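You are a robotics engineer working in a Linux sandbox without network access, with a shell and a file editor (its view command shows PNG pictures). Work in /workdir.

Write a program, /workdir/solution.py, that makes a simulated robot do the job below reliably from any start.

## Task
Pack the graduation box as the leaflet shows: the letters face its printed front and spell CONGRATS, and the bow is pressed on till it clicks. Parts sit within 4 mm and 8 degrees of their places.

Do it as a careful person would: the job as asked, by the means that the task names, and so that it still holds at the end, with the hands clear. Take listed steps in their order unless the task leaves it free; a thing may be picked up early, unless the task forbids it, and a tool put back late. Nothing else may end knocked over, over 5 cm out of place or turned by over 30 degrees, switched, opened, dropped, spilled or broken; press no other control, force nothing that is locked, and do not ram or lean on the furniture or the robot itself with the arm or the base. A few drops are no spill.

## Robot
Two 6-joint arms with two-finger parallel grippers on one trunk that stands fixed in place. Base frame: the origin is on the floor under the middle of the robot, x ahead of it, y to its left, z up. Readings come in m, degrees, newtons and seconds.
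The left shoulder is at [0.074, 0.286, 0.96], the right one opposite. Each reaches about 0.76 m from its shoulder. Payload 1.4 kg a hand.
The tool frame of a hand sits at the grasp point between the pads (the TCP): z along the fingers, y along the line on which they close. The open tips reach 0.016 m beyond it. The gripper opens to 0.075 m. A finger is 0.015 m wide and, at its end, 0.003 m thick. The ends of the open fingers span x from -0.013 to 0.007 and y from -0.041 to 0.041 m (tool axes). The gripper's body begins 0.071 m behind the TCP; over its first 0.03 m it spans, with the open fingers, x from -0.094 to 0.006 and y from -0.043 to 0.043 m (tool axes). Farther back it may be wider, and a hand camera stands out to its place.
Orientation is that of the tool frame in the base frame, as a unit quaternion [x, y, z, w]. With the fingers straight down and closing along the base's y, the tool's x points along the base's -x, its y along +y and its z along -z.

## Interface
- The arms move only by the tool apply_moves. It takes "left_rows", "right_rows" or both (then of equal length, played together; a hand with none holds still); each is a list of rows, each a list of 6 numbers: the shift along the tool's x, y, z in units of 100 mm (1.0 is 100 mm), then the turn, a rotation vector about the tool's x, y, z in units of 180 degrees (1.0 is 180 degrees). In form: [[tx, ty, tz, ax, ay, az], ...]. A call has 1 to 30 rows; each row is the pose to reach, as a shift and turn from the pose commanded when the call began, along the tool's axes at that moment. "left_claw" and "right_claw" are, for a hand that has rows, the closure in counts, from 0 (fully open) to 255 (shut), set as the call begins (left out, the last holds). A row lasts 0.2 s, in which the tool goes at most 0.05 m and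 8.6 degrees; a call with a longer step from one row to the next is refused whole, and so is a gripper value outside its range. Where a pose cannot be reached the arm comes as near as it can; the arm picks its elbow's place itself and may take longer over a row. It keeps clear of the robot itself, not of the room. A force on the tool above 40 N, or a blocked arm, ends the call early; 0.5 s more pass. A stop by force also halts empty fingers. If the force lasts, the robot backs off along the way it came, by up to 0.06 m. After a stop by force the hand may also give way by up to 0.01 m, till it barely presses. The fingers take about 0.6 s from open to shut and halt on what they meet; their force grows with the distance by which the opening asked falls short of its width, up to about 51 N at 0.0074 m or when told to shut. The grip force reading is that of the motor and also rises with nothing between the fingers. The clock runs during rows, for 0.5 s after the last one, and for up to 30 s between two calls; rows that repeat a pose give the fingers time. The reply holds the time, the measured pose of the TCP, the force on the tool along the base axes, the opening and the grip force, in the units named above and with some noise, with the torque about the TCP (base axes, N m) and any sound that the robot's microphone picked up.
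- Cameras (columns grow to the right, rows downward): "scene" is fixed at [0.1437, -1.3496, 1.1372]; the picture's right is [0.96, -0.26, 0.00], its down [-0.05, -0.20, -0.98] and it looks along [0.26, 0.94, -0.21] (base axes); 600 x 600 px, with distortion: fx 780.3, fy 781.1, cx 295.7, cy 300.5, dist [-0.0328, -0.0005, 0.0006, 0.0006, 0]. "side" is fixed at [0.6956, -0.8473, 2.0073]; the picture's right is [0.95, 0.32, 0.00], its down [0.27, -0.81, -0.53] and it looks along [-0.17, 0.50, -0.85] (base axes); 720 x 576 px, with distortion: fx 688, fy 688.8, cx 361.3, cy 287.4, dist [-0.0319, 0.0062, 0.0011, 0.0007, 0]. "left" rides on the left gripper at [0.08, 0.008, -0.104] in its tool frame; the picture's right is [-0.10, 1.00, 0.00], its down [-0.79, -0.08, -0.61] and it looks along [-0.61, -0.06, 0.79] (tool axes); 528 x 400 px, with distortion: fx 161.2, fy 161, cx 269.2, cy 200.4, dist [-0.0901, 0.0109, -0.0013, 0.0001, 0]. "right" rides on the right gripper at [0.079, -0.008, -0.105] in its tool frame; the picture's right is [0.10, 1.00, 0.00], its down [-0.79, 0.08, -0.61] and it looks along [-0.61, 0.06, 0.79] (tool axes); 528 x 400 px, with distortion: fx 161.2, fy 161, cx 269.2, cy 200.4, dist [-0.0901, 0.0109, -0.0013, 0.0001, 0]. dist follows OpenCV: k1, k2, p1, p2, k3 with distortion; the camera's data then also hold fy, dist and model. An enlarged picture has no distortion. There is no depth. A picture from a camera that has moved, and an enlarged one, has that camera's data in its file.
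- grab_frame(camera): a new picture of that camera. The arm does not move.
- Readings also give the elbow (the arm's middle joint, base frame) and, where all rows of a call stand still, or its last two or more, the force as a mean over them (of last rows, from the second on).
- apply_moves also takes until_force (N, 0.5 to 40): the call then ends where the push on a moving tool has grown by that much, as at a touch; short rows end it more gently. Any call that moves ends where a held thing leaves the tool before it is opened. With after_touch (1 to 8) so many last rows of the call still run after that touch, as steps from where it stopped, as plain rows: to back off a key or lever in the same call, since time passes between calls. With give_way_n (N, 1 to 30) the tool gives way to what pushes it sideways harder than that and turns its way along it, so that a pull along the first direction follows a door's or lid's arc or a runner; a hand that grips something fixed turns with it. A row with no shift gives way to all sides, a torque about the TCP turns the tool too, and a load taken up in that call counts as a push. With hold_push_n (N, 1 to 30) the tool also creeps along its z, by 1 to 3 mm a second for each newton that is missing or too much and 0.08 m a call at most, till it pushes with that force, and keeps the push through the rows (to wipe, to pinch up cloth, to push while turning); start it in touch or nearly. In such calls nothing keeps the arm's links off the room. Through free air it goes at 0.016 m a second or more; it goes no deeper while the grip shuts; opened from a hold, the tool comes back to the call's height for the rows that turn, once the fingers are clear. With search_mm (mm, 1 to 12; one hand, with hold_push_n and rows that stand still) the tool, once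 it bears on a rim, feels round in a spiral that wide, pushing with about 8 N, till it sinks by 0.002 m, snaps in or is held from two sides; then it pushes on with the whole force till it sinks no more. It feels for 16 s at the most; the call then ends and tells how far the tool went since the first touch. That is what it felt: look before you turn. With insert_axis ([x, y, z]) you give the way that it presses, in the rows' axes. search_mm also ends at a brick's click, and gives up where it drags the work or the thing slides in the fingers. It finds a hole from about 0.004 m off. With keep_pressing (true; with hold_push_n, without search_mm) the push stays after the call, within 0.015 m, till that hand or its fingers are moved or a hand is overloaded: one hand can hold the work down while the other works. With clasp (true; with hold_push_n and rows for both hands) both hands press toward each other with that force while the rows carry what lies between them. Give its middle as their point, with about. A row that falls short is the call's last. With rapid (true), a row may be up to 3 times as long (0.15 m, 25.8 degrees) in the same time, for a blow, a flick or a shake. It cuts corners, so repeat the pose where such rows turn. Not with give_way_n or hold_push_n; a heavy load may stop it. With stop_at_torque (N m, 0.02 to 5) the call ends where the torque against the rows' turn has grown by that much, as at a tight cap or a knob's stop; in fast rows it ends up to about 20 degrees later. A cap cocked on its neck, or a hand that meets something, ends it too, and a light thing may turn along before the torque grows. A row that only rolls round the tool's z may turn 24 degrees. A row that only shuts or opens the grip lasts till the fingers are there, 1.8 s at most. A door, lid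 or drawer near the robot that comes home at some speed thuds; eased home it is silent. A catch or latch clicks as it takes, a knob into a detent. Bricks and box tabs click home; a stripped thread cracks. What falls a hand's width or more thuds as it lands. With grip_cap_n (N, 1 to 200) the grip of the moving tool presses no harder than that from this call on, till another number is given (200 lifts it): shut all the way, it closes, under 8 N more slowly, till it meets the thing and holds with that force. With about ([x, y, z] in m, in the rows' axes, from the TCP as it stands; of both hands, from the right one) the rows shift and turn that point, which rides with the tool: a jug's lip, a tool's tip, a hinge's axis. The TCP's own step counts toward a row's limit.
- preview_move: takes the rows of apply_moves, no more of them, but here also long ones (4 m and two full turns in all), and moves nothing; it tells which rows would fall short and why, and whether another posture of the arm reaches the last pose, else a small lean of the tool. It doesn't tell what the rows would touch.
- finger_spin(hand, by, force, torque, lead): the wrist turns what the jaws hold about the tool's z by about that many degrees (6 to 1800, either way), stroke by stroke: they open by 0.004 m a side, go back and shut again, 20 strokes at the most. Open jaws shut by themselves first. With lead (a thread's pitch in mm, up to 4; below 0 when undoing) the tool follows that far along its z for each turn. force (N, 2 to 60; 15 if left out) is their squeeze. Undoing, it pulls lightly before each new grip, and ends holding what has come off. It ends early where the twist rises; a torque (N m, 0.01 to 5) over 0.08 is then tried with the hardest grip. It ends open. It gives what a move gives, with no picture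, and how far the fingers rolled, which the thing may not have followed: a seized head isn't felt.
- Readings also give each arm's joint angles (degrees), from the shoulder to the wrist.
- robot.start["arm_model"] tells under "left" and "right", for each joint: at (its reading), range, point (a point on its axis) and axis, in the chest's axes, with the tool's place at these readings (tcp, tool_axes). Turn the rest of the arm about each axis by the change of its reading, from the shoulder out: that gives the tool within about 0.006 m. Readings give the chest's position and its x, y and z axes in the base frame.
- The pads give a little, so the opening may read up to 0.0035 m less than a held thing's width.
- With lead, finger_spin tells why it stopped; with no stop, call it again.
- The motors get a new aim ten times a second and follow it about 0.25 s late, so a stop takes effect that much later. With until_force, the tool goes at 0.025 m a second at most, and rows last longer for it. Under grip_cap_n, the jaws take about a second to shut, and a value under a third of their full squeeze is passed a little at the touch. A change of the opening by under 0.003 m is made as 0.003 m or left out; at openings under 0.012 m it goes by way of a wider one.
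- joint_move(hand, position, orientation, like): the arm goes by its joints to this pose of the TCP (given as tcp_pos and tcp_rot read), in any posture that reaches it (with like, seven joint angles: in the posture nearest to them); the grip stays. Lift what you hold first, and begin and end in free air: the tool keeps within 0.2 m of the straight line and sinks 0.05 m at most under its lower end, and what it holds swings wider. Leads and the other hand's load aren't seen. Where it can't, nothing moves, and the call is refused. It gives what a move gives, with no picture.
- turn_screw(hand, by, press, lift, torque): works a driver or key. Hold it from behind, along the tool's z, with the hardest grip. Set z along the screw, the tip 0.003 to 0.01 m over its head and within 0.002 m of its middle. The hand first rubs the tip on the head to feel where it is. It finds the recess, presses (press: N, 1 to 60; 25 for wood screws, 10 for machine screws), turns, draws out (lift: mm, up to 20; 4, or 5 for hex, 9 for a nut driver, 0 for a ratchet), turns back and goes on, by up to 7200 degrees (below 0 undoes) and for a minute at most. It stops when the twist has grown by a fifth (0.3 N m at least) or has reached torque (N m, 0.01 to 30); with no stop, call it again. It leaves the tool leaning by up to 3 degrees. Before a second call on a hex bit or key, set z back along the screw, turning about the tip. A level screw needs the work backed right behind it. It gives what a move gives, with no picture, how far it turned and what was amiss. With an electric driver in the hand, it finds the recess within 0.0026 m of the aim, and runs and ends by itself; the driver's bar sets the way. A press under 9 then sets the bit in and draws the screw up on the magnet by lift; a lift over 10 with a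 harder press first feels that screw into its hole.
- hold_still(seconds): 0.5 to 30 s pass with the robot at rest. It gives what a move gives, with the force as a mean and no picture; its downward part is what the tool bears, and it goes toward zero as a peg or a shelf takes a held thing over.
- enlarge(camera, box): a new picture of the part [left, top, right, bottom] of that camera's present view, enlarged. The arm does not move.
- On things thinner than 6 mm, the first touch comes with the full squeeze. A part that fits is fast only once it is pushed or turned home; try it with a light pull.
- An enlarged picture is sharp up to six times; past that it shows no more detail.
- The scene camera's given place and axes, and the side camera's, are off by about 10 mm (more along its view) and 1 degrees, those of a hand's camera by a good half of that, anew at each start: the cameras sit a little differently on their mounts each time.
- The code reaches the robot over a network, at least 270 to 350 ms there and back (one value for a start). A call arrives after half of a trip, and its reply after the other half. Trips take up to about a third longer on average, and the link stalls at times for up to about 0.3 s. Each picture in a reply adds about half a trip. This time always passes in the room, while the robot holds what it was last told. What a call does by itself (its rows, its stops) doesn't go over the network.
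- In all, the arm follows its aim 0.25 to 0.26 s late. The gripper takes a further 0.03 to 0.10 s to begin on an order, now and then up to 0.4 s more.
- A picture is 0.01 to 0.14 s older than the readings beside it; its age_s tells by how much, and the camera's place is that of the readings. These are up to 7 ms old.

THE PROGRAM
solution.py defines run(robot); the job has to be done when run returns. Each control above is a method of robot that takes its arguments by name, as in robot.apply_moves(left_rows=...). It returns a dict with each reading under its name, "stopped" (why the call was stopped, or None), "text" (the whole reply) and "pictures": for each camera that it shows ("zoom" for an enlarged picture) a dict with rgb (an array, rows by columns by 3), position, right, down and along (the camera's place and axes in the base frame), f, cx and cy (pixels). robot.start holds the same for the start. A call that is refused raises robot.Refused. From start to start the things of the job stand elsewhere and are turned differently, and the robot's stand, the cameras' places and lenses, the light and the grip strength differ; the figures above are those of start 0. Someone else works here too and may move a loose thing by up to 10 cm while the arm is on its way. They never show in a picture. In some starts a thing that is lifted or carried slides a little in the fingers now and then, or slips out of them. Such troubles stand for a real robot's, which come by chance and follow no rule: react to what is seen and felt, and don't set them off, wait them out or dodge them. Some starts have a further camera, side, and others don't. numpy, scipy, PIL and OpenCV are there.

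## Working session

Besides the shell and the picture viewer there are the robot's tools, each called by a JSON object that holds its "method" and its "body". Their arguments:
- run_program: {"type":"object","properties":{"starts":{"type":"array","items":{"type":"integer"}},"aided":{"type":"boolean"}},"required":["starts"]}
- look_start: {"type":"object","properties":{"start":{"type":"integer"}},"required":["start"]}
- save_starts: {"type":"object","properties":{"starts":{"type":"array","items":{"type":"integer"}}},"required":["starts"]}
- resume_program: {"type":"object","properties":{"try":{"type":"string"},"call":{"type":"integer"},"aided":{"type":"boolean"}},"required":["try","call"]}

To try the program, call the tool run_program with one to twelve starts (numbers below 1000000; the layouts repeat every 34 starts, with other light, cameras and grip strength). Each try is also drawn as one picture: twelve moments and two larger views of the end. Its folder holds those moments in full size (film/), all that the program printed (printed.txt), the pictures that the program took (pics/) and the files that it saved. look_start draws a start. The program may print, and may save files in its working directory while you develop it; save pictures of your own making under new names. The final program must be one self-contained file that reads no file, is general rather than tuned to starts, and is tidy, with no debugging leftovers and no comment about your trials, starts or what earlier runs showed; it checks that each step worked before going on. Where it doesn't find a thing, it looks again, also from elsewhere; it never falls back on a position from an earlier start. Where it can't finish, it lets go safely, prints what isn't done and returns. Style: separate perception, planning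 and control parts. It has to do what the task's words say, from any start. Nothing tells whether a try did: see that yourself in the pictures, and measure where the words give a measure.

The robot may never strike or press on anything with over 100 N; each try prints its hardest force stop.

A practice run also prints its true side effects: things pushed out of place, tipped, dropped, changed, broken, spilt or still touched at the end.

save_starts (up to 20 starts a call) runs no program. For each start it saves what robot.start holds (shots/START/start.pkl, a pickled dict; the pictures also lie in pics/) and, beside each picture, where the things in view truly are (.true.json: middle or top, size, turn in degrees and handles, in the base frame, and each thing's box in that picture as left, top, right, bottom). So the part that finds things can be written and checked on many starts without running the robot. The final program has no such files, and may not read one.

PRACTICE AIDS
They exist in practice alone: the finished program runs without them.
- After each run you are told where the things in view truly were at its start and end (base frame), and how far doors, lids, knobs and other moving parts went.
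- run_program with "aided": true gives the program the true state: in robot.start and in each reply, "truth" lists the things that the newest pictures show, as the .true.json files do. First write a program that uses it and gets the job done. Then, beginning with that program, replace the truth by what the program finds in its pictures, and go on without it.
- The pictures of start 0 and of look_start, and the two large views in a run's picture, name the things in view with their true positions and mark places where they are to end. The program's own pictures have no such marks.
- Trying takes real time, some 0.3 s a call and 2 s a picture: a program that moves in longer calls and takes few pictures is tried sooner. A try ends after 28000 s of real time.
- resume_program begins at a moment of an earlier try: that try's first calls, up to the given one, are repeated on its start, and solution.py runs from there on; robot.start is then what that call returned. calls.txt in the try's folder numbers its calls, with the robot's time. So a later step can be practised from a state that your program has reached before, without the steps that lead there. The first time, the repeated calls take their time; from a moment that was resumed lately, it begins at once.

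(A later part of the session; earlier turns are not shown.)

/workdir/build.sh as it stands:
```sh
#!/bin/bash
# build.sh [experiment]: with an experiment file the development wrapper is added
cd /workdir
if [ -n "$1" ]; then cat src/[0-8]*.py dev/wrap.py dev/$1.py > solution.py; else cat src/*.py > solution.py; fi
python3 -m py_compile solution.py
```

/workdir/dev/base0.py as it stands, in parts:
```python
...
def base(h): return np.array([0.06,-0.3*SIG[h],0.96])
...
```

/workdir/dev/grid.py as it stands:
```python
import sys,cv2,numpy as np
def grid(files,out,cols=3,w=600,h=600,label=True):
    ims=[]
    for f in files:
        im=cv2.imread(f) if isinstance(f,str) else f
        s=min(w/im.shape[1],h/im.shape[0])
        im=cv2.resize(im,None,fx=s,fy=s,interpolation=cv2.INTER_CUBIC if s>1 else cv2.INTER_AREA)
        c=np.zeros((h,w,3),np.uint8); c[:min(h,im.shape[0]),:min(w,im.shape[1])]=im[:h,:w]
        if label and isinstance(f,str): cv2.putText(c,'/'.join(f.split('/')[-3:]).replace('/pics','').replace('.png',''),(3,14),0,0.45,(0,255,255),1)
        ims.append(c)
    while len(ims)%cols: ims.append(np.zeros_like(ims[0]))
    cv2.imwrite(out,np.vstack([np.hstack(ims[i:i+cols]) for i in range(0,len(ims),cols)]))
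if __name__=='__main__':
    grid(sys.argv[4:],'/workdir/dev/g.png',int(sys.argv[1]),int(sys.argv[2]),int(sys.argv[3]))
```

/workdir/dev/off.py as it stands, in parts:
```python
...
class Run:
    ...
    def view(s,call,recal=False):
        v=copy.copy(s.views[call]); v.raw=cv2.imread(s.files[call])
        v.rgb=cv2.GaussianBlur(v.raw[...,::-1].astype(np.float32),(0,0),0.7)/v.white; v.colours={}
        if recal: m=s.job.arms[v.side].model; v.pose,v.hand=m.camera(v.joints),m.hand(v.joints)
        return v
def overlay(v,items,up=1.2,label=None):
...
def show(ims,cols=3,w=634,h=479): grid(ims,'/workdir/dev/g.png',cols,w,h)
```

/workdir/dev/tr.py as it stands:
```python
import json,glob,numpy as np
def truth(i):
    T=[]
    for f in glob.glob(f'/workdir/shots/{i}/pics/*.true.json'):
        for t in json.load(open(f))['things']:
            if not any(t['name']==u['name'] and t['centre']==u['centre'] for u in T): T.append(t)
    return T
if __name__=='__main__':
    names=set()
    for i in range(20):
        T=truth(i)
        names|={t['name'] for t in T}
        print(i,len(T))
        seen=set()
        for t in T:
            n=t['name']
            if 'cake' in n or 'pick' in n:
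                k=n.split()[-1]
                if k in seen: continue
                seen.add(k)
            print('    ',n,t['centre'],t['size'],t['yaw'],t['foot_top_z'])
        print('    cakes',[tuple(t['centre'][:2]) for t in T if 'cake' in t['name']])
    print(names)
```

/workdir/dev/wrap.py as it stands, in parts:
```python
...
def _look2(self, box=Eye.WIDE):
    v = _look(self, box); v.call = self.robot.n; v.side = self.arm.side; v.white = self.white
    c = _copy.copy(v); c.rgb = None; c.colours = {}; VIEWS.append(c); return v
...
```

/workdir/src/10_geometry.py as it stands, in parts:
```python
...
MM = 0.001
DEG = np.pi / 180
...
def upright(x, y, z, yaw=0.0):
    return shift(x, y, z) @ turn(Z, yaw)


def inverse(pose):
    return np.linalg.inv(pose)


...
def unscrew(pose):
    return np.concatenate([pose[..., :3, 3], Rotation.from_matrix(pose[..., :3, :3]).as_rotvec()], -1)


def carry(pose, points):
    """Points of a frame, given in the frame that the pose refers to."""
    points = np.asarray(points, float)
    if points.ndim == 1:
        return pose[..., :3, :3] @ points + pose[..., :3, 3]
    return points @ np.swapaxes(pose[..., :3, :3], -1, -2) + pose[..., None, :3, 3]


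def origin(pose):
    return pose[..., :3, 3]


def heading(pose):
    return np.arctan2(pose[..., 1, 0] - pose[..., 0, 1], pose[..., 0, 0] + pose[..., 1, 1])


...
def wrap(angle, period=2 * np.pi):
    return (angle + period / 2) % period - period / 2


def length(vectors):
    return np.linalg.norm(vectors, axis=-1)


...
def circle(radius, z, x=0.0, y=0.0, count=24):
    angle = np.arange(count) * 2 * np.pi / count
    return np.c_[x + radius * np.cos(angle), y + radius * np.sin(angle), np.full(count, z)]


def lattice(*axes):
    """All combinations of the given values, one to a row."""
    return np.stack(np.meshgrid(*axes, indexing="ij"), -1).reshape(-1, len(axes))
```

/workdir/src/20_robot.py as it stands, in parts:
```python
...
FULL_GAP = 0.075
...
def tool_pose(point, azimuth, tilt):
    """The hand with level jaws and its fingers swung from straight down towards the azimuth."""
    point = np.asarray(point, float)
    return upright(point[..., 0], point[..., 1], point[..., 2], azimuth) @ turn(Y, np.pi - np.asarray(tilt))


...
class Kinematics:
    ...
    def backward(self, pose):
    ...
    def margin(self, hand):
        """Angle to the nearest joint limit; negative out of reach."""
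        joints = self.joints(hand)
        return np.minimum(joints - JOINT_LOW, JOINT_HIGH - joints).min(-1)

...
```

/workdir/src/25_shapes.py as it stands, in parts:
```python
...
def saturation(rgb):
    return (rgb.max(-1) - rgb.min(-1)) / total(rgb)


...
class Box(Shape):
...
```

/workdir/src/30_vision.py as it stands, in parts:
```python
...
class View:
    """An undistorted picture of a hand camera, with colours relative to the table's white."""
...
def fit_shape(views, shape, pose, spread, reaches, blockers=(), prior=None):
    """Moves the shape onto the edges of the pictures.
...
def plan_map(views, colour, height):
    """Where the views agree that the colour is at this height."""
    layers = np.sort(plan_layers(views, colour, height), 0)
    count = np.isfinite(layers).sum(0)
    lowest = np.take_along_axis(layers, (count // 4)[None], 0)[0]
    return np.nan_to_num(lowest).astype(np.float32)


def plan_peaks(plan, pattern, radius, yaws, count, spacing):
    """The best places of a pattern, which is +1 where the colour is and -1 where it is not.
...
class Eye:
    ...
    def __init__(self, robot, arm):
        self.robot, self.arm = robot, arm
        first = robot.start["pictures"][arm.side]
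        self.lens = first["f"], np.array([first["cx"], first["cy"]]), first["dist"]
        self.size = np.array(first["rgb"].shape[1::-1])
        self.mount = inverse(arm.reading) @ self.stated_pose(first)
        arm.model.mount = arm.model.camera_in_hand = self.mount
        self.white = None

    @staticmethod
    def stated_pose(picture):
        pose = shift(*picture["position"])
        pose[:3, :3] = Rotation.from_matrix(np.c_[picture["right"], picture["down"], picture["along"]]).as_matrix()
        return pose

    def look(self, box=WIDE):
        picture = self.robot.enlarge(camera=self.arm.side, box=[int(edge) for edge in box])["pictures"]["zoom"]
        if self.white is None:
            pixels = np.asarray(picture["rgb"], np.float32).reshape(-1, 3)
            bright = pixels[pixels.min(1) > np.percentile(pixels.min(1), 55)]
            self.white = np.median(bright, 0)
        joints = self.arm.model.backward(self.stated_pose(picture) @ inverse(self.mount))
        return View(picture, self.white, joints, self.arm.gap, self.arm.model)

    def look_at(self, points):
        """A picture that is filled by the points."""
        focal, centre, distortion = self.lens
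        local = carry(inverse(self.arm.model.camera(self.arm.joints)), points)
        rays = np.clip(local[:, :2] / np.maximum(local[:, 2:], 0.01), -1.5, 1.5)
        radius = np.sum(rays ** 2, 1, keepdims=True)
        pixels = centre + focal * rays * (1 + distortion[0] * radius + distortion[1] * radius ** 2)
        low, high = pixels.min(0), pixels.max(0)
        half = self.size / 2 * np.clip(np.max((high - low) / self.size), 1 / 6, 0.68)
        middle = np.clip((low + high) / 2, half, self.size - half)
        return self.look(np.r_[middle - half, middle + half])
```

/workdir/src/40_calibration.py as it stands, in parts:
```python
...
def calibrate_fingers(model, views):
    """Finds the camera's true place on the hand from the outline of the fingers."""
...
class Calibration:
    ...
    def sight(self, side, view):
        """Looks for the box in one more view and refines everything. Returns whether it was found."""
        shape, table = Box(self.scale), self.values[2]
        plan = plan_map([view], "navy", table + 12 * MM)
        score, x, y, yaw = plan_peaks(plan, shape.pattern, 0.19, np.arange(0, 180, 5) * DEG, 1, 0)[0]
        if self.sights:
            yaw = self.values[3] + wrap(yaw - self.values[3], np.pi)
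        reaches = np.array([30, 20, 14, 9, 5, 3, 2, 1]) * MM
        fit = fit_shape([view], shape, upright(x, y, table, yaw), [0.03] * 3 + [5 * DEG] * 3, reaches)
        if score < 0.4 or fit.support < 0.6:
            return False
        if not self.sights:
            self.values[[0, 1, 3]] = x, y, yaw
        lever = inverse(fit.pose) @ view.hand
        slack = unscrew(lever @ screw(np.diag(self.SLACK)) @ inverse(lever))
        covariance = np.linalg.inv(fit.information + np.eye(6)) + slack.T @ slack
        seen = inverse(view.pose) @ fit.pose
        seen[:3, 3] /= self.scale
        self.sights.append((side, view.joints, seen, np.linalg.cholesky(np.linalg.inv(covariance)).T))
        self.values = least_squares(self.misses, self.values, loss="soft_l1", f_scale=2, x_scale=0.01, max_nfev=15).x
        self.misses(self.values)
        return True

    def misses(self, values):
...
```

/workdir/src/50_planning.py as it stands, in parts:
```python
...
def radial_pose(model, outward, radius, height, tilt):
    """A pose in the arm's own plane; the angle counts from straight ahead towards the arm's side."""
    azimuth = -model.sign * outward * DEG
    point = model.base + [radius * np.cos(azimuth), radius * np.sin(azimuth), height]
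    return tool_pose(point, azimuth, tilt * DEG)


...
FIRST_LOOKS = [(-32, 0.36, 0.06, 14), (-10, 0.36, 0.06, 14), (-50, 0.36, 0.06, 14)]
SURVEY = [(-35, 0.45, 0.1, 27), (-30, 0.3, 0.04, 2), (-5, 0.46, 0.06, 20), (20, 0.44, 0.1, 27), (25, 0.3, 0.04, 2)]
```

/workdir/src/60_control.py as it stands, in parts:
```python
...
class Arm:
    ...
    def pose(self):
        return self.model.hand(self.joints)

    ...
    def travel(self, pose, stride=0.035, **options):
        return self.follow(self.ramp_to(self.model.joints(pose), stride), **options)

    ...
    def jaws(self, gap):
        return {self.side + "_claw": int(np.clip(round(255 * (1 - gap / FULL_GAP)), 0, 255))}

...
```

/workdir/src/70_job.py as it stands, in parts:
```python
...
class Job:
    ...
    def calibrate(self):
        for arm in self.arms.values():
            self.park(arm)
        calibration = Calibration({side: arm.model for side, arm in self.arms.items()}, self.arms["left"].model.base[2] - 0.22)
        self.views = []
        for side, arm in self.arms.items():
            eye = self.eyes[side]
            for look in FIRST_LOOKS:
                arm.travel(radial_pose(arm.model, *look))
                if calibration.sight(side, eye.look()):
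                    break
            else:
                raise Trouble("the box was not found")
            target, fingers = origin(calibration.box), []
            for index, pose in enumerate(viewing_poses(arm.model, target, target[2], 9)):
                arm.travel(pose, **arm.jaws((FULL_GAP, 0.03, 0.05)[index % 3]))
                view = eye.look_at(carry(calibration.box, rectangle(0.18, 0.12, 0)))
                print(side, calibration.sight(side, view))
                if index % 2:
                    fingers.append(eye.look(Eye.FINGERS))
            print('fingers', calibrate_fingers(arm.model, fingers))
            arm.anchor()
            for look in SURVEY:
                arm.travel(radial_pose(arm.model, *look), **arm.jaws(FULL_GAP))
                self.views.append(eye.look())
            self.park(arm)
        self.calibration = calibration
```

View /workdir/dev/g.png

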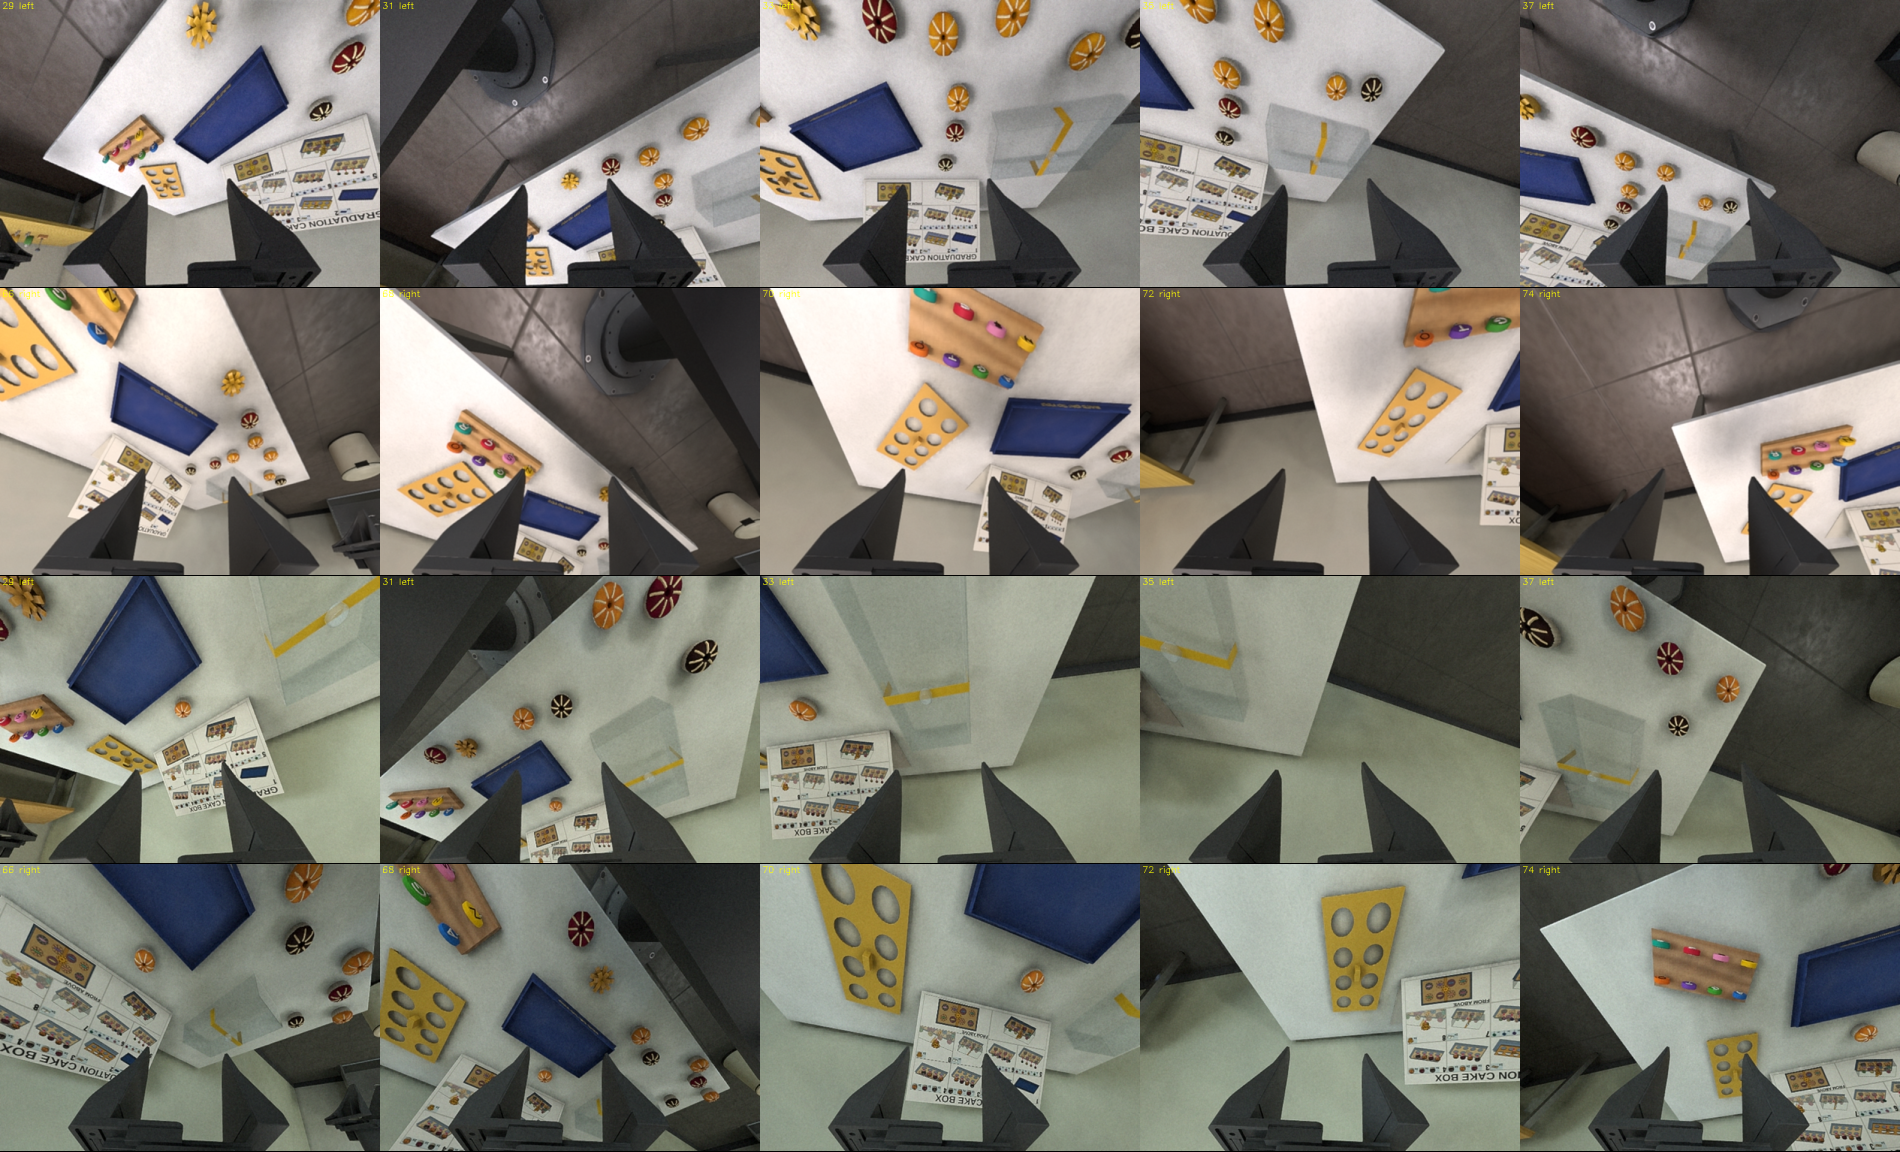

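```bash
cd /workdir; python3 - <<'EOF'
import re
def sub(f,a,b):
    s=open(f).read(); assert a in s,(f,a); open(f,'w').write(s.replace(a,b))
sub('src/30_vision.py','''        self.white = None

''','''        self.tints, self.level = [], 180.0

''')
sub('src/30_vision.py','''        if self.white is None:
            pixels = np.asarray(picture["rgb"], np.float32).reshape(-1, 3)
            bright = pixels[pixels.min(1) > np.percentile(pixels.min(1), 55)]
            self.white = np.median(bright, 0)
        joints = self.arm.model.backward(self.stated_pose(picture) @ inverse(self.mount))
        return View(picture, self.white, joints, self.arm.gap, self.arm.model)
''','''        joints = self.arm.model.backward(self.stated_pose(picture) @ inverse(self.mount))
        return View(picture, self.white(picture["rgb"]), joints, self.arm.gap, self.arm.model)

    def white(self, rgb):
        """The table's colour in this picture: the camera's tint at the picture's exposure."""
        pixels = cv2.resize(np.asarray(rgb, np.float32), None, fx=0.25, fy=0.25, interpolation=cv2.INTER_AREA).reshape(-1, 3)
        if len(self.tints) < 15:
            usable = pixels[pixels.max(1) < 245]
            bright = np.median(usable[usable.min(1) >= np.percentile(usable.min(1), 70)], 0)
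            self.tints.append(bright / bright.mean())
        tint = np.median(self.tints, 0)
        plain = pixels / tint
        plain = plain[(saturation(plain) < 0.05) & (plain.min(1) > 90)]
        if len(plain) > 0.03 * len(pixels):
            self.level = np.percentile(plain.mean(1), 65)
        return (tint * self.level).astype(np.float32)
''')
sub('src/40_calibration.py','''        plan = plan_map([view], "navy", table + 12 * MM)
        score, x, y, yaw = plan_peaks(plan, shape.pattern, 0.19, np.arange(0, 180, 5) * DEG, 1, 0)[0]
        if self.sights:
            yaw = self.values[3] + wrap(yaw - self.values[3], np.pi)
        reaches = np.array([30, 20, 14, 9, 5, 3, 2, 1]) * MM
        fit = fit_shape([view], shape, upright(x, y, table, yaw), [0.03] * 3 + [5 * DEG] * 3, reaches)
        if score < 0.4 or fit.support < 0.6:
            return False
        if not self.sights:
            self.values[[0, 1, 3]] = x, y, yaw
''','''        guess = self.box
        if not any(sight[0] == side for sight in self.sights):
            plan = plan_map([view], "navy", table + 12 * MM)
            score, x, y, yaw = plan_peaks(plan, shape.pattern, 0.19, np.arange(0, 180, 5) * DEG, 1, 0)[0]
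            if score < 0.4:
                return False
            guess = upright(x, y, table, self.values[3] + wrap(yaw - self.values[3], np.pi))
        reaches = np.array([30, 20, 14, 9, 5, 3, 2, 1]) * MM
        fit = fit_shape([view], shape, guess, [0.03] * 3 + [5 * DEG] * 3, reaches)
        if fit.support < 0.7:
            return False
        if not self.sights:
            self.values[[0, 1, 3]] = *origin(guess)[:2], heading(guess)
''')
s=open('src/50_planning.py').read()
s=s[:s.index('SURVEY = [')]+'''SURVEY = {"left": [(-0.08, -0.03), (-0.12, 0.2), (0.1, 0.16), (0.1, 0.42), (-0.12, 0.46)],
          "right": [(0.06, -0.02), (-0.12, -0.12), (0.12, -0.36), (-0.1, -0.4)]}


def overview_pose(model, target, distance=0.38):
    """The pose from which the target is seen best: steeply, clear of the fingers, from about that far."""
    radius, height, tilt = lattice(np.arange(0.26, 0.56, 0.02), np.arange(0.17, 0.38, 0.02), np.arange(-10, 41, 4) * DEG).T
    azimuth = model.azimuth(target)
    points = np.c_[model.base[:2] + radius[:, None] * [np.cos(azimuth), np.sin(azimuth)], target[2] + height]
    poses = tool_pose(points, azimuth, tilt)
    cameras = poses @ model.camera_in_hand
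    rays, seen = target - origin(cameras), carry(inverse(cameras), target)
    cost = (length(rays[:, :2]) / rays[:, 2]) ** 2 + 4 * (length(rays) / distance - 1) ** 2
    cost += 6 * (np.arctan2(seen[:, 1], seen[:, 2]) + 28 * DEG) ** 2
    allowed = (model.margin(poses) > 0) & (length(points[:, :2] - model.base[:2]) < max(0.3, length(target[:2] - model.base[:2]) - 0.05))
    return poses[np.argmin(np.where(allowed, cost, np.inf))]
'''
open('src/50_planning.py','w').write(s)
sub('src/70_job.py','''            for look in SURVEY:
                arm.travel(radial_pose(arm.model, *look), **arm.jaws(FULL_GAP))
                self.views.append(eye.look())
''','''            for x, y in SURVEY[side]:
                spot = np.array([target[0] + x, y, target[2]])
                arm.travel(overview_pose(arm.model, spot), **arm.jaws(FULL_GAP))
                self.views.append(eye.look_at(spot + circle(0.23, 0)))
''')
sub('src/70_job.py',"print(side, calibration.sight(side, view))","calibration.sight(side, view) or print('no sight')")
sub('src/70_job.py',"print('fingers', calibrate_fingers(arm.model, fingers))","calibrate_fingers(arm.model, fingers) or print('no fingers')")
sub('dev/wrap.py',"v.white = self.white","v.white = (np.median(self.tints, 0) * self.level).astype(np.float32)")
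EOF
./build.sh x1
```

```text
(no output)
```

{"method": "run_program", "body": {"starts": [0,2,4,9,15,17]}}

```text
start 0: the program ran to its end; ended at 141 s after 72 calls; force stops 0; side effects: none; picture: runs/017_start0/film.png
truly, at the start (base frame, m): graduation gift box middle [0.523, -0.017, 0.749], turned -85.0 degrees; card insert middle [0.718, -0.397, 0.754], turned 85.0 degrees; chocolate bite cake middle [0.323, 0.253, 0.757], turned 151.0 degrees; lemon bite cake middle [0.353, 0.413, 0.757], turned -170.0 degrees; red velvet bite cake middle [0.346, 0.071, 0.757], turned 27.0 degrees; lemon bite cake middle [0.671, 0.026, 0.757], turned -50.0 degrees; lemon bite cake middle [0.667, 0.211, 0.757], turned -75.0 degrees; red velvet bite cake middle [0.466, 0.184, 0.757], turned 36.0 degrees; lemon bite cake middle [0.391, -0.103, 0.757], turned 171.0 degrees; chocolate bite cake middle [0.386, 0.16, 0.757], turned 86.0 degrees; red letter pick middle [0.439, -0.376, 0.768], turned -81.0 degrees; orange letter pick middle [0.5, -0.418, 0.768], turned -81.0 degrees; yellow letter pick middle [0.423, -0.274, 0.768], turned -81.0 degrees; green letter pick middle [0.484, -0.316, 0.768], turned -81.0 degrees; teal letter pick middle [0.447, -0.427, 0.768], turned -81.0 degrees; blue letter pick middle [0.475, -0.266, 0.768], turned -81.0 degrees
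truly, at the end (base frame, m): graduation gift box middle [0.523, -0.017, 0.749], turned -85.0 degrees; card insert middle [0.718, -0.397, 0.754], turned 85.0 degrees; chocolate bite cake middle [0.323, 0.253, 0.757], turned 151.0 degrees; lemon bite cake middle [0.353, 0.413, 0.757], turned -170.0 degrees; red velvet bite cake middle [0.346, 0.071, 0.757], turned 27.0 degrees; lemon bite cake middle [0.671, 0.026, 0.757], turned -50.0 degrees; lemon bite cake middle [0.667, 0.211, 0.757], turned -75.0 degrees; red velvet bite cake middle [0.466, 0.184, 0.757], turned 36.0 degrees; lemon bite cake middle [0.391, -0.103, 0.757], turned 171.0 degrees; chocolate bite cake middle [0.386, 0.16, 0.757], turned 86.0 degrees; red letter pick middle [0.439, -0.376, 0.768], turned -81.0 degrees; orange letter pick middle [0.5, -0.418, 0.768], turned -81.0 degrees; yellow letter pick middle [0.423, -0.274, 0.768], turned -81.0 degrees; green letter pick middle [0.484, -0.316, 0.768], turned -81.0 degrees; teal letter pick middle [0.447, -0.427, 0.768], turned -81.0 degrees; blue letter pick middle [0.475, -0.266, 0.768], turned -81.0 degrees
box [ 0.5131 -0.0176  0.736  -1.4806  0.9991] rms 1.03 max 6.4 cpu 4

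start 2: the program ran to its end; ended at 140 s after 73 calls; force stops 0; side effects: none; picture: runs/017_start2/film.png
truly, at the start (base frame, m): graduation gift box middle [0.634, -0.003, 0.75], turned 73.0 degrees; card insert middle [0.733, -0.425, 0.754], turned 22.0 degrees; chocolate bite cake middle [0.527, 0.239, 0.757], turned 108.0 degrees; lemon bite cake middle [0.444, 0.358, 0.757], turned 125.0 degrees; red velvet bite cake middle [0.41, 0.181, 0.757], turned -19.0 degrees; lemon bite cake middle [0.44, 0.253, 0.757], turned 87.0 degrees; lemon bite cake middle [0.596, 0.327, 0.757], turned 127.0 degrees; red velvet bite cake middle [0.602, 0.469, 0.757], turned 39.0 degrees; lemon bite cake middle [0.479, 0.073, 0.757], turned -180.0 degrees; chocolate bite cake middle [0.468, 0.435, 0.757], turned 133.0 degrees; red letter pick middle [0.429, -0.283, 0.768], turned -96.0 degrees; orange letter pick middle [0.474, -0.338, 0.768], turned -96.0 degrees; yellow letter pick middle [0.44, -0.186, 0.768], turned -96.0 degrees; green letter pick middle [0.485, -0.241, 0.768], turned -96.0 degrees; teal letter pick middle [0.423, -0.332, 0.768], turned -96.0 degrees; blue letter pick middle [0.49, -0.192, 0.768], turned -96.0 degrees
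truly, at the end (base frame, m): graduation gift box middle [0.634, -0.003, 0.75], turned 73.0 degrees; card insert middle [0.733, -0.425, 0.754], turned 22.0 degrees; chocolate bite cake middle [0.527, 0.239, 0.757], turned 108.0 degrees; lemon bite cake middle [0.444, 0.358, 0.757], turned 125.0 degrees; red velvet bite cake middle [0.41, 0.181, 0.757], turned -19.0 degrees; lemon bite cake middle [0.44, 0.253, 0.757], turned 87.0 degrees; lemon bite cake middle [0.596, 0.327, 0.757], turned 127.0 degrees; red velvet bite cake middle [0.602, 0.469, 0.757], turned 39.0 degrees; lemon bite cake middle [0.479, 0.073, 0.757], turned -180.0 degrees; chocolate bite cake middle [0.468, 0.435, 0.757], turned 133.0 degrees; red letter pick middle [0.429, -0.283, 0.768], turned -96.0 degrees; orange letter pick middle [0.474, -0.338, 0.768], turned -96.0 degrees; yellow letter pick middle [0.44, -0.186, 0.768], turned -96.0 degrees; green letter pick middle [0.485, -0.241, 0.768], turned -96.0 degrees; teal letter pick middle [0.423, -0.332, 0.768], turned -96.0 degrees; blue letter pick middle [0.49, -0.192, 0.768], turned -96.0 degrees
box [ 6.3270e-01 -1.0000e-04  7.4250e-01  1.2884e+00  9.4200e-01] rms 0.99 max 3.0 cpu 4

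start 4: the program ran to its end; ended at 137 s after 72 calls; force stops 0; side effects: none; picture: runs/017_start4/film.png
truly, at the start (base frame, m): graduation gift box middle [0.499, -0.105, 0.747], turned -97.0 degrees; card insert middle [0.615, -0.511, 0.752], turned 60.0 degrees; chocolate bite cake middle [0.381, -0.01, 0.754], turned 136.0 degrees; lemon bite cake middle [0.604, 0.076, 0.754], turned -151.0 degrees; red velvet bite cake middle [0.63, -0.075, 0.754], turned 56.0 degrees; lemon bite cake middle [0.468, 0.123, 0.754], turned -46.0 degrees; lemon bite cake middle [0.425, 0.206, 0.754], turned -71.0 degrees; red velvet bite cake middle [0.379, 0.083, 0.754], turned -178.0 degrees; lemon bite cake middle [0.415, 0.281, 0.754], turned 154.0 degrees; chocolate bite cake middle [0.478, 0.383, 0.754], turned -43.0 degrees; red letter pick middle [0.313, -0.36, 0.766], turned -101.0 degrees; orange letter pick middle [0.354, -0.419, 0.766], turned -101.0 degrees; yellow letter pick middle [0.332, -0.263, 0.766], turned -101.0 degrees; green letter pick middle [0.373, -0.322, 0.766], turned -101.0 degrees; teal letter pick middle [0.303, -0.409, 0.766], turned -101.0 degrees; blue letter pick middle [0.382, -0.273, 0.766], turned -101.0 degrees
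truly, at the end (base frame, m): graduation gift box middle [0.499, -0.105, 0.747], turned -97.0 degrees; card insert middle [0.615, -0.511, 0.752], turned 60.0 degrees; chocolate bite cake middle [0.381, -0.01, 0.754], turned 136.0 degrees; lemon bite cake middle [0.604, 0.076, 0.754], turned -151.0 degrees; red velvet bite cake middle [0.63, -0.075, 0.754], turned 56.0 degrees; lemon bite cake middle [0.468, 0.123, 0.754], turned -46.0 degrees; lemon bite cake middle [0.425, 0.206, 0.754], turned -71.0 degrees; red velvet bite cake middle [0.379, 0.083, 0.754], turned -178.0 degrees; lemon bite cake middle [0.415, 0.281, 0.754], turned 154.0 degrees; chocolate bite cake middle [0.478, 0.383, 0.754], turned -43.0 degrees; red letter pick middle [0.313, -0.36, 0.766], turned -101.0 degrees; orange letter pick middle [0.354, -0.419, 0.766], turned -101.0 degrees; yellow letter pick middle [0.332, -0.263, 0.766], turned -101.0 degrees; green letter pick middle [0.373, -0.322, 0.766], turned -101.0 degrees; teal letter pick middle [0.303, -0.409, 0.766], turned -101.0 degrees; blue letter pick middle [0.382, -0.273, 0.766], turned -101.0 degrees
box [ 0.4922 -0.1061  0.7357  1.4399  0.9573] rms 0.97 max 4.3 cpu 4

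start 9: the program ran to its end; ended at 141 s after 73 calls; force stops 0; side effects: none; picture: runs/017_start9/film.png
truly, at the start (base frame, m): graduation gift box middle [0.588, 0.105, 0.744], turned -88.0 degrees; card insert middle [0.752, -0.272, 0.749], turned -59.0 degrees; chocolate bite cake middle [0.511, 0.412, 0.751], turned -68.0 degrees; lemon bite cake middle [0.485, 0.504, 0.751], turned 177.0 degrees; red velvet bite cake middle [0.736, 0.09, 0.751], turned -50.0 degrees; lemon bite cake middle [0.471, 0.572, 0.751], turned 12.0 degrees; lemon bite cake middle [0.396, 0.487, 0.751], turned 121.0 degrees; red velvet bite cake middle [0.626, 0.309, 0.751], turned -30.0 degrees; lemon bite cake middle [0.477, 0.306, 0.751], turned -171.0 degrees; chocolate bite cake middle [0.406, 0.28, 0.751], turned -22.0 degrees; red letter pick middle [0.452, -0.206, 0.763], turned -107.0 degrees; orange letter pick middle [0.488, -0.271, 0.763], turned -107.0 degrees; yellow letter pick middle [0.481, -0.108, 0.763], turned -107.0 degrees; green letter pick middle [0.518, -0.172, 0.763], turned -107.0 degrees; teal letter pick middle [0.437, -0.256, 0.763], turned -107.0 degrees; blue letter pick middle [0.532, -0.123, 0.763], turned -107.0 degrees
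truly, at the end (base frame, m): graduation gift box middle [0.588, 0.105, 0.744], turned -88.0 degrees; card insert middle [0.752, -0.272, 0.749], turned -59.0 degrees; chocolate bite cake middle [0.511, 0.412, 0.751], turned -68.0 degrees; lemon bite cake middle [0.485, 0.504, 0.751], turned 177.0 degrees; red velvet bite cake middle [0.736, 0.09, 0.751], turned -50.0 degrees; lemon bite cake middle [0.471, 0.572, 0.751], turned 12.0 degrees; lemon bite cake middle [0.396, 0.487, 0.751], turned 121.0 degrees; red velvet bite cake middle [0.626, 0.309, 0.751], turned -30.0 degrees; lemon bite cake middle [0.477, 0.306, 0.751], turned -171.0 degrees; chocolate bite cake middle [0.406, 0.28, 0.751], turned -22.0 degrees; red letter pick middle [0.452, -0.206, 0.763], turned -107.0 degrees; orange letter pick middle [0.488, -0.271, 0.763], turned -107.0 degrees; yellow letter pick middle [0.481, -0.108, 0.763], turned -107.0 degrees; green letter pick middle [0.518, -0.172, 0.763], turned -107.0 degrees; teal letter pick middle [0.437, -0.256, 0.763], turned -107.0 degrees; blue letter pick middle [0.532, -0.123, 0.763], turned -107.0 degrees
box [ 0.5874  0.0983  0.7316 -1.5467  0.9922] rms 0.89 max 3.7 cpu 5

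start 15: the program ran to its end; ended at 137 s after 72 calls; force stops 0; side effects: none; picture: runs/017_start15/film.png
truly, at the start (base frame, m): graduation gift box middle [0.586, 0.038, 0.746], turned -88.0 degrees; card insert middle [0.778, -0.282, 0.751], turned -6.0 degrees; chocolate bite cake middle [0.388, 0.257, 0.753], turned -68.0 degrees; lemon bite cake middle [0.447, 0.129, 0.753], turned -11.0 degrees; red velvet bite cake middle [0.365, 0.447, 0.753], turned -167.0 degrees; lemon bite cake middle [0.469, 0.244, 0.753], turned -55.0 degrees; lemon bite cake middle [0.397, 0.351, 0.753], turned -156.0 degrees; red velvet bite cake middle [0.471, 0.402, 0.753], turned 146.0 degrees; lemon bite cake middle [0.718, 0.11, 0.753], turned 128.0 degrees; chocolate bite cake middle [0.422, 0.035, 0.753], turned -172.0 degrees; red letter pick middle [0.475, -0.329, 0.765], turned -103.0 degrees; orange letter pick middle [0.514, -0.388, 0.765], turned -103.0 degrees; yellow letter pick middle [0.497, -0.233, 0.765], turned -103.0 degrees; green letter pick middle [0.536, -0.293, 0.765], turned -103.0 degrees; teal letter pick middle [0.464, -0.377, 0.765], turned -103.0 degrees; blue letter pick middle [0.547, -0.245, 0.765], turned -103.0 degrees
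truly, at the end (base frame, m): graduation gift box middle [0.586, 0.038, 0.746], turned -88.0 degrees; card insert middle [0.778, -0.282, 0.751], turned -6.0 degrees; chocolate bite cake middle [0.388, 0.257, 0.753], turned -68.0 degrees; lemon bite cake middle [0.447, 0.129, 0.753], turned -11.0 degrees; red velvet bite cake middle [0.365, 0.447, 0.753], turned -167.0 degrees; lemon bite cake middle [0.469, 0.244, 0.753], turned -55.0 degrees; lemon bite cake middle [0.397, 0.351, 0.753], turned -156.0 degrees; red velvet bite cake middle [0.471, 0.402, 0.753], turned 146.0 degrees; lemon bite cake middle [0.718, 0.11, 0.753], turned 128.0 degrees; chocolate bite cake middle [0.422, 0.035, 0.753], turned -172.0 degrees; red letter pick middle [0.475, -0.329, 0.765], turned -103.0 degrees; orange letter pick middle [0.514, -0.388, 0.765], turned -103.0 degrees; yellow letter pick middle [0.497, -0.233, 0.765], turned -103.0 degrees; green letter pick middle [0.536, -0.293, 0.765], turned -103.0 degrees; teal letter pick middle [0.464, -0.377, 0.765], turned -103.0 degrees; blue letter pick middle [0.547, -0.245, 0.765], turned -103.0 degrees
no sight
box [ 0.6047  0.0496  0.7233 -1.5098  0.9414] rms 2.23 max 14.7 cpu 5

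start 17: the program ran to its end; ended at 141 s after 72 calls; force stops 0; side effects: none; picture: runs/017_start17/film.png
truly, at the start (base frame, m): graduation gift box middle [0.606, 0.0, 0.745], turned -78.0 degrees; card insert middle [0.67, -0.336, 0.75], turned -82.0 degrees; chocolate bite cake middle [0.421, 0.213, 0.752], turned -79.0 degrees; lemon bite cake middle [0.413, 0.357, 0.752], turned -120.0 degrees; red velvet bite cake middle [0.529, 0.298, 0.752], turned 166.0 degrees; lemon bite cake middle [0.734, 0.064, 0.752], turned 4.0 degrees; lemon bite cake middle [0.395, 0.456, 0.752], turned -94.0 degrees; red velvet bite cake middle [0.499, 0.179, 0.752], turned -145.0 degrees; lemon bite cake middle [0.41, 0.142, 0.752], turned -155.0 degrees; chocolate bite cake middle [0.485, 0.514, 0.752], turned 112.0 degrees; red letter pick middle [0.495, -0.308, 0.764], turned -67.0 degrees; orange letter pick middle [0.561, -0.333, 0.764], turned -67.0 degrees; yellow letter pick middle [0.457, -0.218, 0.764], turned -67.0 degrees; green letter pick middle [0.523, -0.243, 0.764], turned -67.0 degrees; teal letter pick middle [0.514, -0.353, 0.764], turned -67.0 degrees; blue letter pick middle [0.503, -0.198, 0.764], turned -67.0 degrees
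truly, at the end (base frame, m): graduation gift box middle [0.606, 0.0, 0.745], turned -78.0 degrees; card insert middle [0.67, -0.336, 0.75], turned -82.0 degrees; chocolate bite cake middle [0.421, 0.213, 0.752], turned -79.0 degrees; lemon bite cake middle [0.413, 0.357, 0.752], turned -120.0 degrees; red velvet bite cake middle [0.529, 0.298, 0.752], turned 166.0 degrees; lemon bite cake middle [0.734, 0.064, 0.752], turned 4.0 degrees; lemon bite cake middle [0.395, 0.456, 0.752], turned -94.0 degrees; red velvet bite cake middle [0.499, 0.179, 0.752], turned -145.0 degrees; lemon bite cake middle [0.41, 0.142, 0.752], turned -155.0 degrees; chocolate bite cake middle [0.485, 0.514, 0.752], turned 112.0 degrees; red letter pick middle [0.495, -0.308, 0.764], turned -67.0 degrees; orange letter pick middle [0.561, -0.333, 0.764], turned -67.0 degrees; yellow letter pick middle [0.457, -0.218, 0.764], turned -67.0 degrees; green letter pick middle [0.523, -0.243, 0.764], turned -67.0 degrees; teal letter pick middle [0.514, -0.353, 0.764], turned -67.0 degrees; blue letter pick middle [0.503, -0.198, 0.764], turned -67.0 degrees
box [ 0.5925 -0.0016  0.7357 -1.3633  0.963 ] rms 1.89 max 11.5 cpu 5
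```

```bash
cd /workdir/dev; cat > t3.py <<'EOF'
from off import *
ims=[]
for n,st in ((17,15),(17,17),(17,0),(17,2),(17,9),(17,4)):
    R=Run(n,st); c=R.job.calibration; m=c.misses(c.values); tb=[t for t in truth(st) if 'box' in t['name']][0]
    nl=sum(s[0]=='left' for s in c.sights)
    print(st,tb['size'][0]/.278,tb['foot_top_z'][0],c.values[[2,4]])
    print(np.round(abs(m[16:16+6*nl].reshape(-1,6)).max(1),1),np.round(abs(m[30+6*nl:].reshape(-1,6)).max(1),1))
    for s,a in R.job.arms.items(): print('  ',s,a.model.offsets/DEG,a.model.flex/DEG,np.round(unscrew(inverse(c.mounts[s])@a.model.mount)/([MM]*3+[DEG]*3),1),np.round(unscrew(a.model.mount@inverse(a.model.camera_in_hand))/([MM]*3+[DEG]*3),1))
    if st in(15,17):
        res=np.r_[abs(m[16:16+6*nl].reshape(-1,6)).max(1),abs(m[30+6*nl:].reshape(-1,6)).max(1)]
        for i in np.argsort(-res)[:3]:
            side,q,seen,W=c.sights[i]; k=[k for k,v in R.views.items() if np.allclose(v.joints,q)][0]; v=R.view(k,True); S=seen.copy(); S[:3,3]*=c.scale
            ims.append(overlay(v,[(Box(c.scale),c.box),(Box(c.scale),v.pose@S,(0,255,0))]))
show(ims)
EOF
python3 t3.py
```

```text
15 0.9496402877697842 0.735 [0.723 0.941]
[1.2 2.2 1.1 2.1 1.5 1.3 1.6 1.2 2.  1.2] [ 8.7  0.5 10.7  6.4  2.6  3.   2.2  2.  14.7]
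   left [-1.248  1.198  0.179 -2.922  0.514 -0.735] [-0.046  0.05 ] [ 3.3 -6.1 -5.5 -0.4  0.3  0.1] [ 2.9  0.3  7.  -0.2  0.1  0.9]
   right [ 2.202 -0.708  2.548 -9.175  3.012  0.718] [ 0.142 -0.155] [-3.6 -4.7  5.2 -0.5 -0.1  0.1] [ 2.8 -3.2 -4.1 -0.1  0.1  0.2]
17 0.9496402877697842 0.734 [0.736 0.963]
[1.8 1.6 1.5 3.3 2.9 0.8 2.7 3.8 2.5 1.4] [ 2.5  1.5  1.4  4.4  4.7  4.3  1.5  2.3 11.5 10.3]
   left [-0.271 -1.692  0.331  3.23  -0.272  2.602] [0.079 0.072] [  2.8 -11.1  15.5  -0.3   0.3  -0.1] [ 6.4  0.1 -2.1 -0.1  0.1  0.1]
   right [ 0.412  0.054 -1.872  6.513  2.077 -2.823] [ 0.076 -0.005] [  6.  -10.3   4.1  -0.6  -0.1  -0.5] [ 4.5  0.4  0.6  0.1  0.2 -0.3]
0 0.9964028776978417 0.737 [0.736 0.999]
[2.3 2.2 0.9 0.4 1.  0.9 0.7 1.9 1.  1.1] [3.1 1.5 1.  0.5 1.3 0.9 1.4 2.8 6.4 1.5]
   left [ 0.505 -0.388  0.269  2.285  1.099  0.693] [0.038 0.036] [ 0.5  5.6 -7.1 -0.2  0.4  0.2] [ 3.9 -0.3 -0.5  0.1  0.1  0. ]
   right [-0.037  0.396 -0.363  3.92   0.508 -2.95 ] [ 0.009 -0.002] [ 0.3 -5.2 -2.1 -0.6  0.2 -0. ] [ 3.9 -1.   1.3 -0.2  0.   0.2]
2 0.9496402877697842 0.738 [0.743 0.942]
[1.6 3.  1.2 2.7 1.4 2.3 1.  2.3 1.8 0.8] [2.4 2.4 2.4 1.1 1.3 1.2 0.7 2.5 1.4 0.9]
   left [-0.119 -1.568  0.178  0.585  0.675  3.594] [0.079 0.063] [ -6.9  -3.3 -12.2   0.1  -0.3  -0.3] [ 4.1 -0.7 -1.7 -0.2  0.   0.1]
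   right [ 0.673 -1.118  0.14   0.181  0.93   0.622] [ 0.063 -0.016] [-1.6 -4.3 -7.2 -0.3  0.5  0.5] [ 2.1 -0.5 -2.1 -0.1  0.  -0. ]
9 0.9964028776978417 0.732 [0.732 0.992]
[1.3 1.6 0.3 0.8 1.  0.8 0.7 1.5 1.1 0.5] [1.9 1.9 3.7 1.5 2.9 1.5 1.9 3.6 1.6 1.5]
   left [ 1.033 -0.313 -0.198 -0.032  0.55  -1.19 ] [0.038 0.023] [ 5.4 -2.3  9.2 -0.   0.1 -0. ] [ 2.7 -0.6  0.1 -0.2  0.1  0.2]
   right [-0.746 -0.119 -0.243  2.381  0.727 -1.134] [0.053 0.049] [-0.6  1.4 -1.2 -0.8  0.  -0. ] [ 2.  -0.7  0.5 -0.1 -0.2  0.1]
4 0.9604316546762589 0.735 [0.736 0.957]
[2.9 2.3 0.7 2.3 1.4 1.  1.7 1.1 2.3 4.3] [1.3 1.6 2.2 2.4 0.8 1.1 2.  1.2 2.3 1. ]
   left [ 0.182  0.002 -0.076  1.548  0.557 -0.107] [0.014 0.078] [-2.3  1.3  5.4  0.3 -0.2 -0. ] [ 1.6 -0.5  0.  -0.2  0.1 -0.4]
   right [-0.034 -0.462  0.474  1.286 -0.26  -1.132] [0.02  0.018] [-1.4 -8.5 -2.6  0.1 -0.2 -0.2] [ 3.  -0.2 -1.1  0.1  0.1 -0.3]
```

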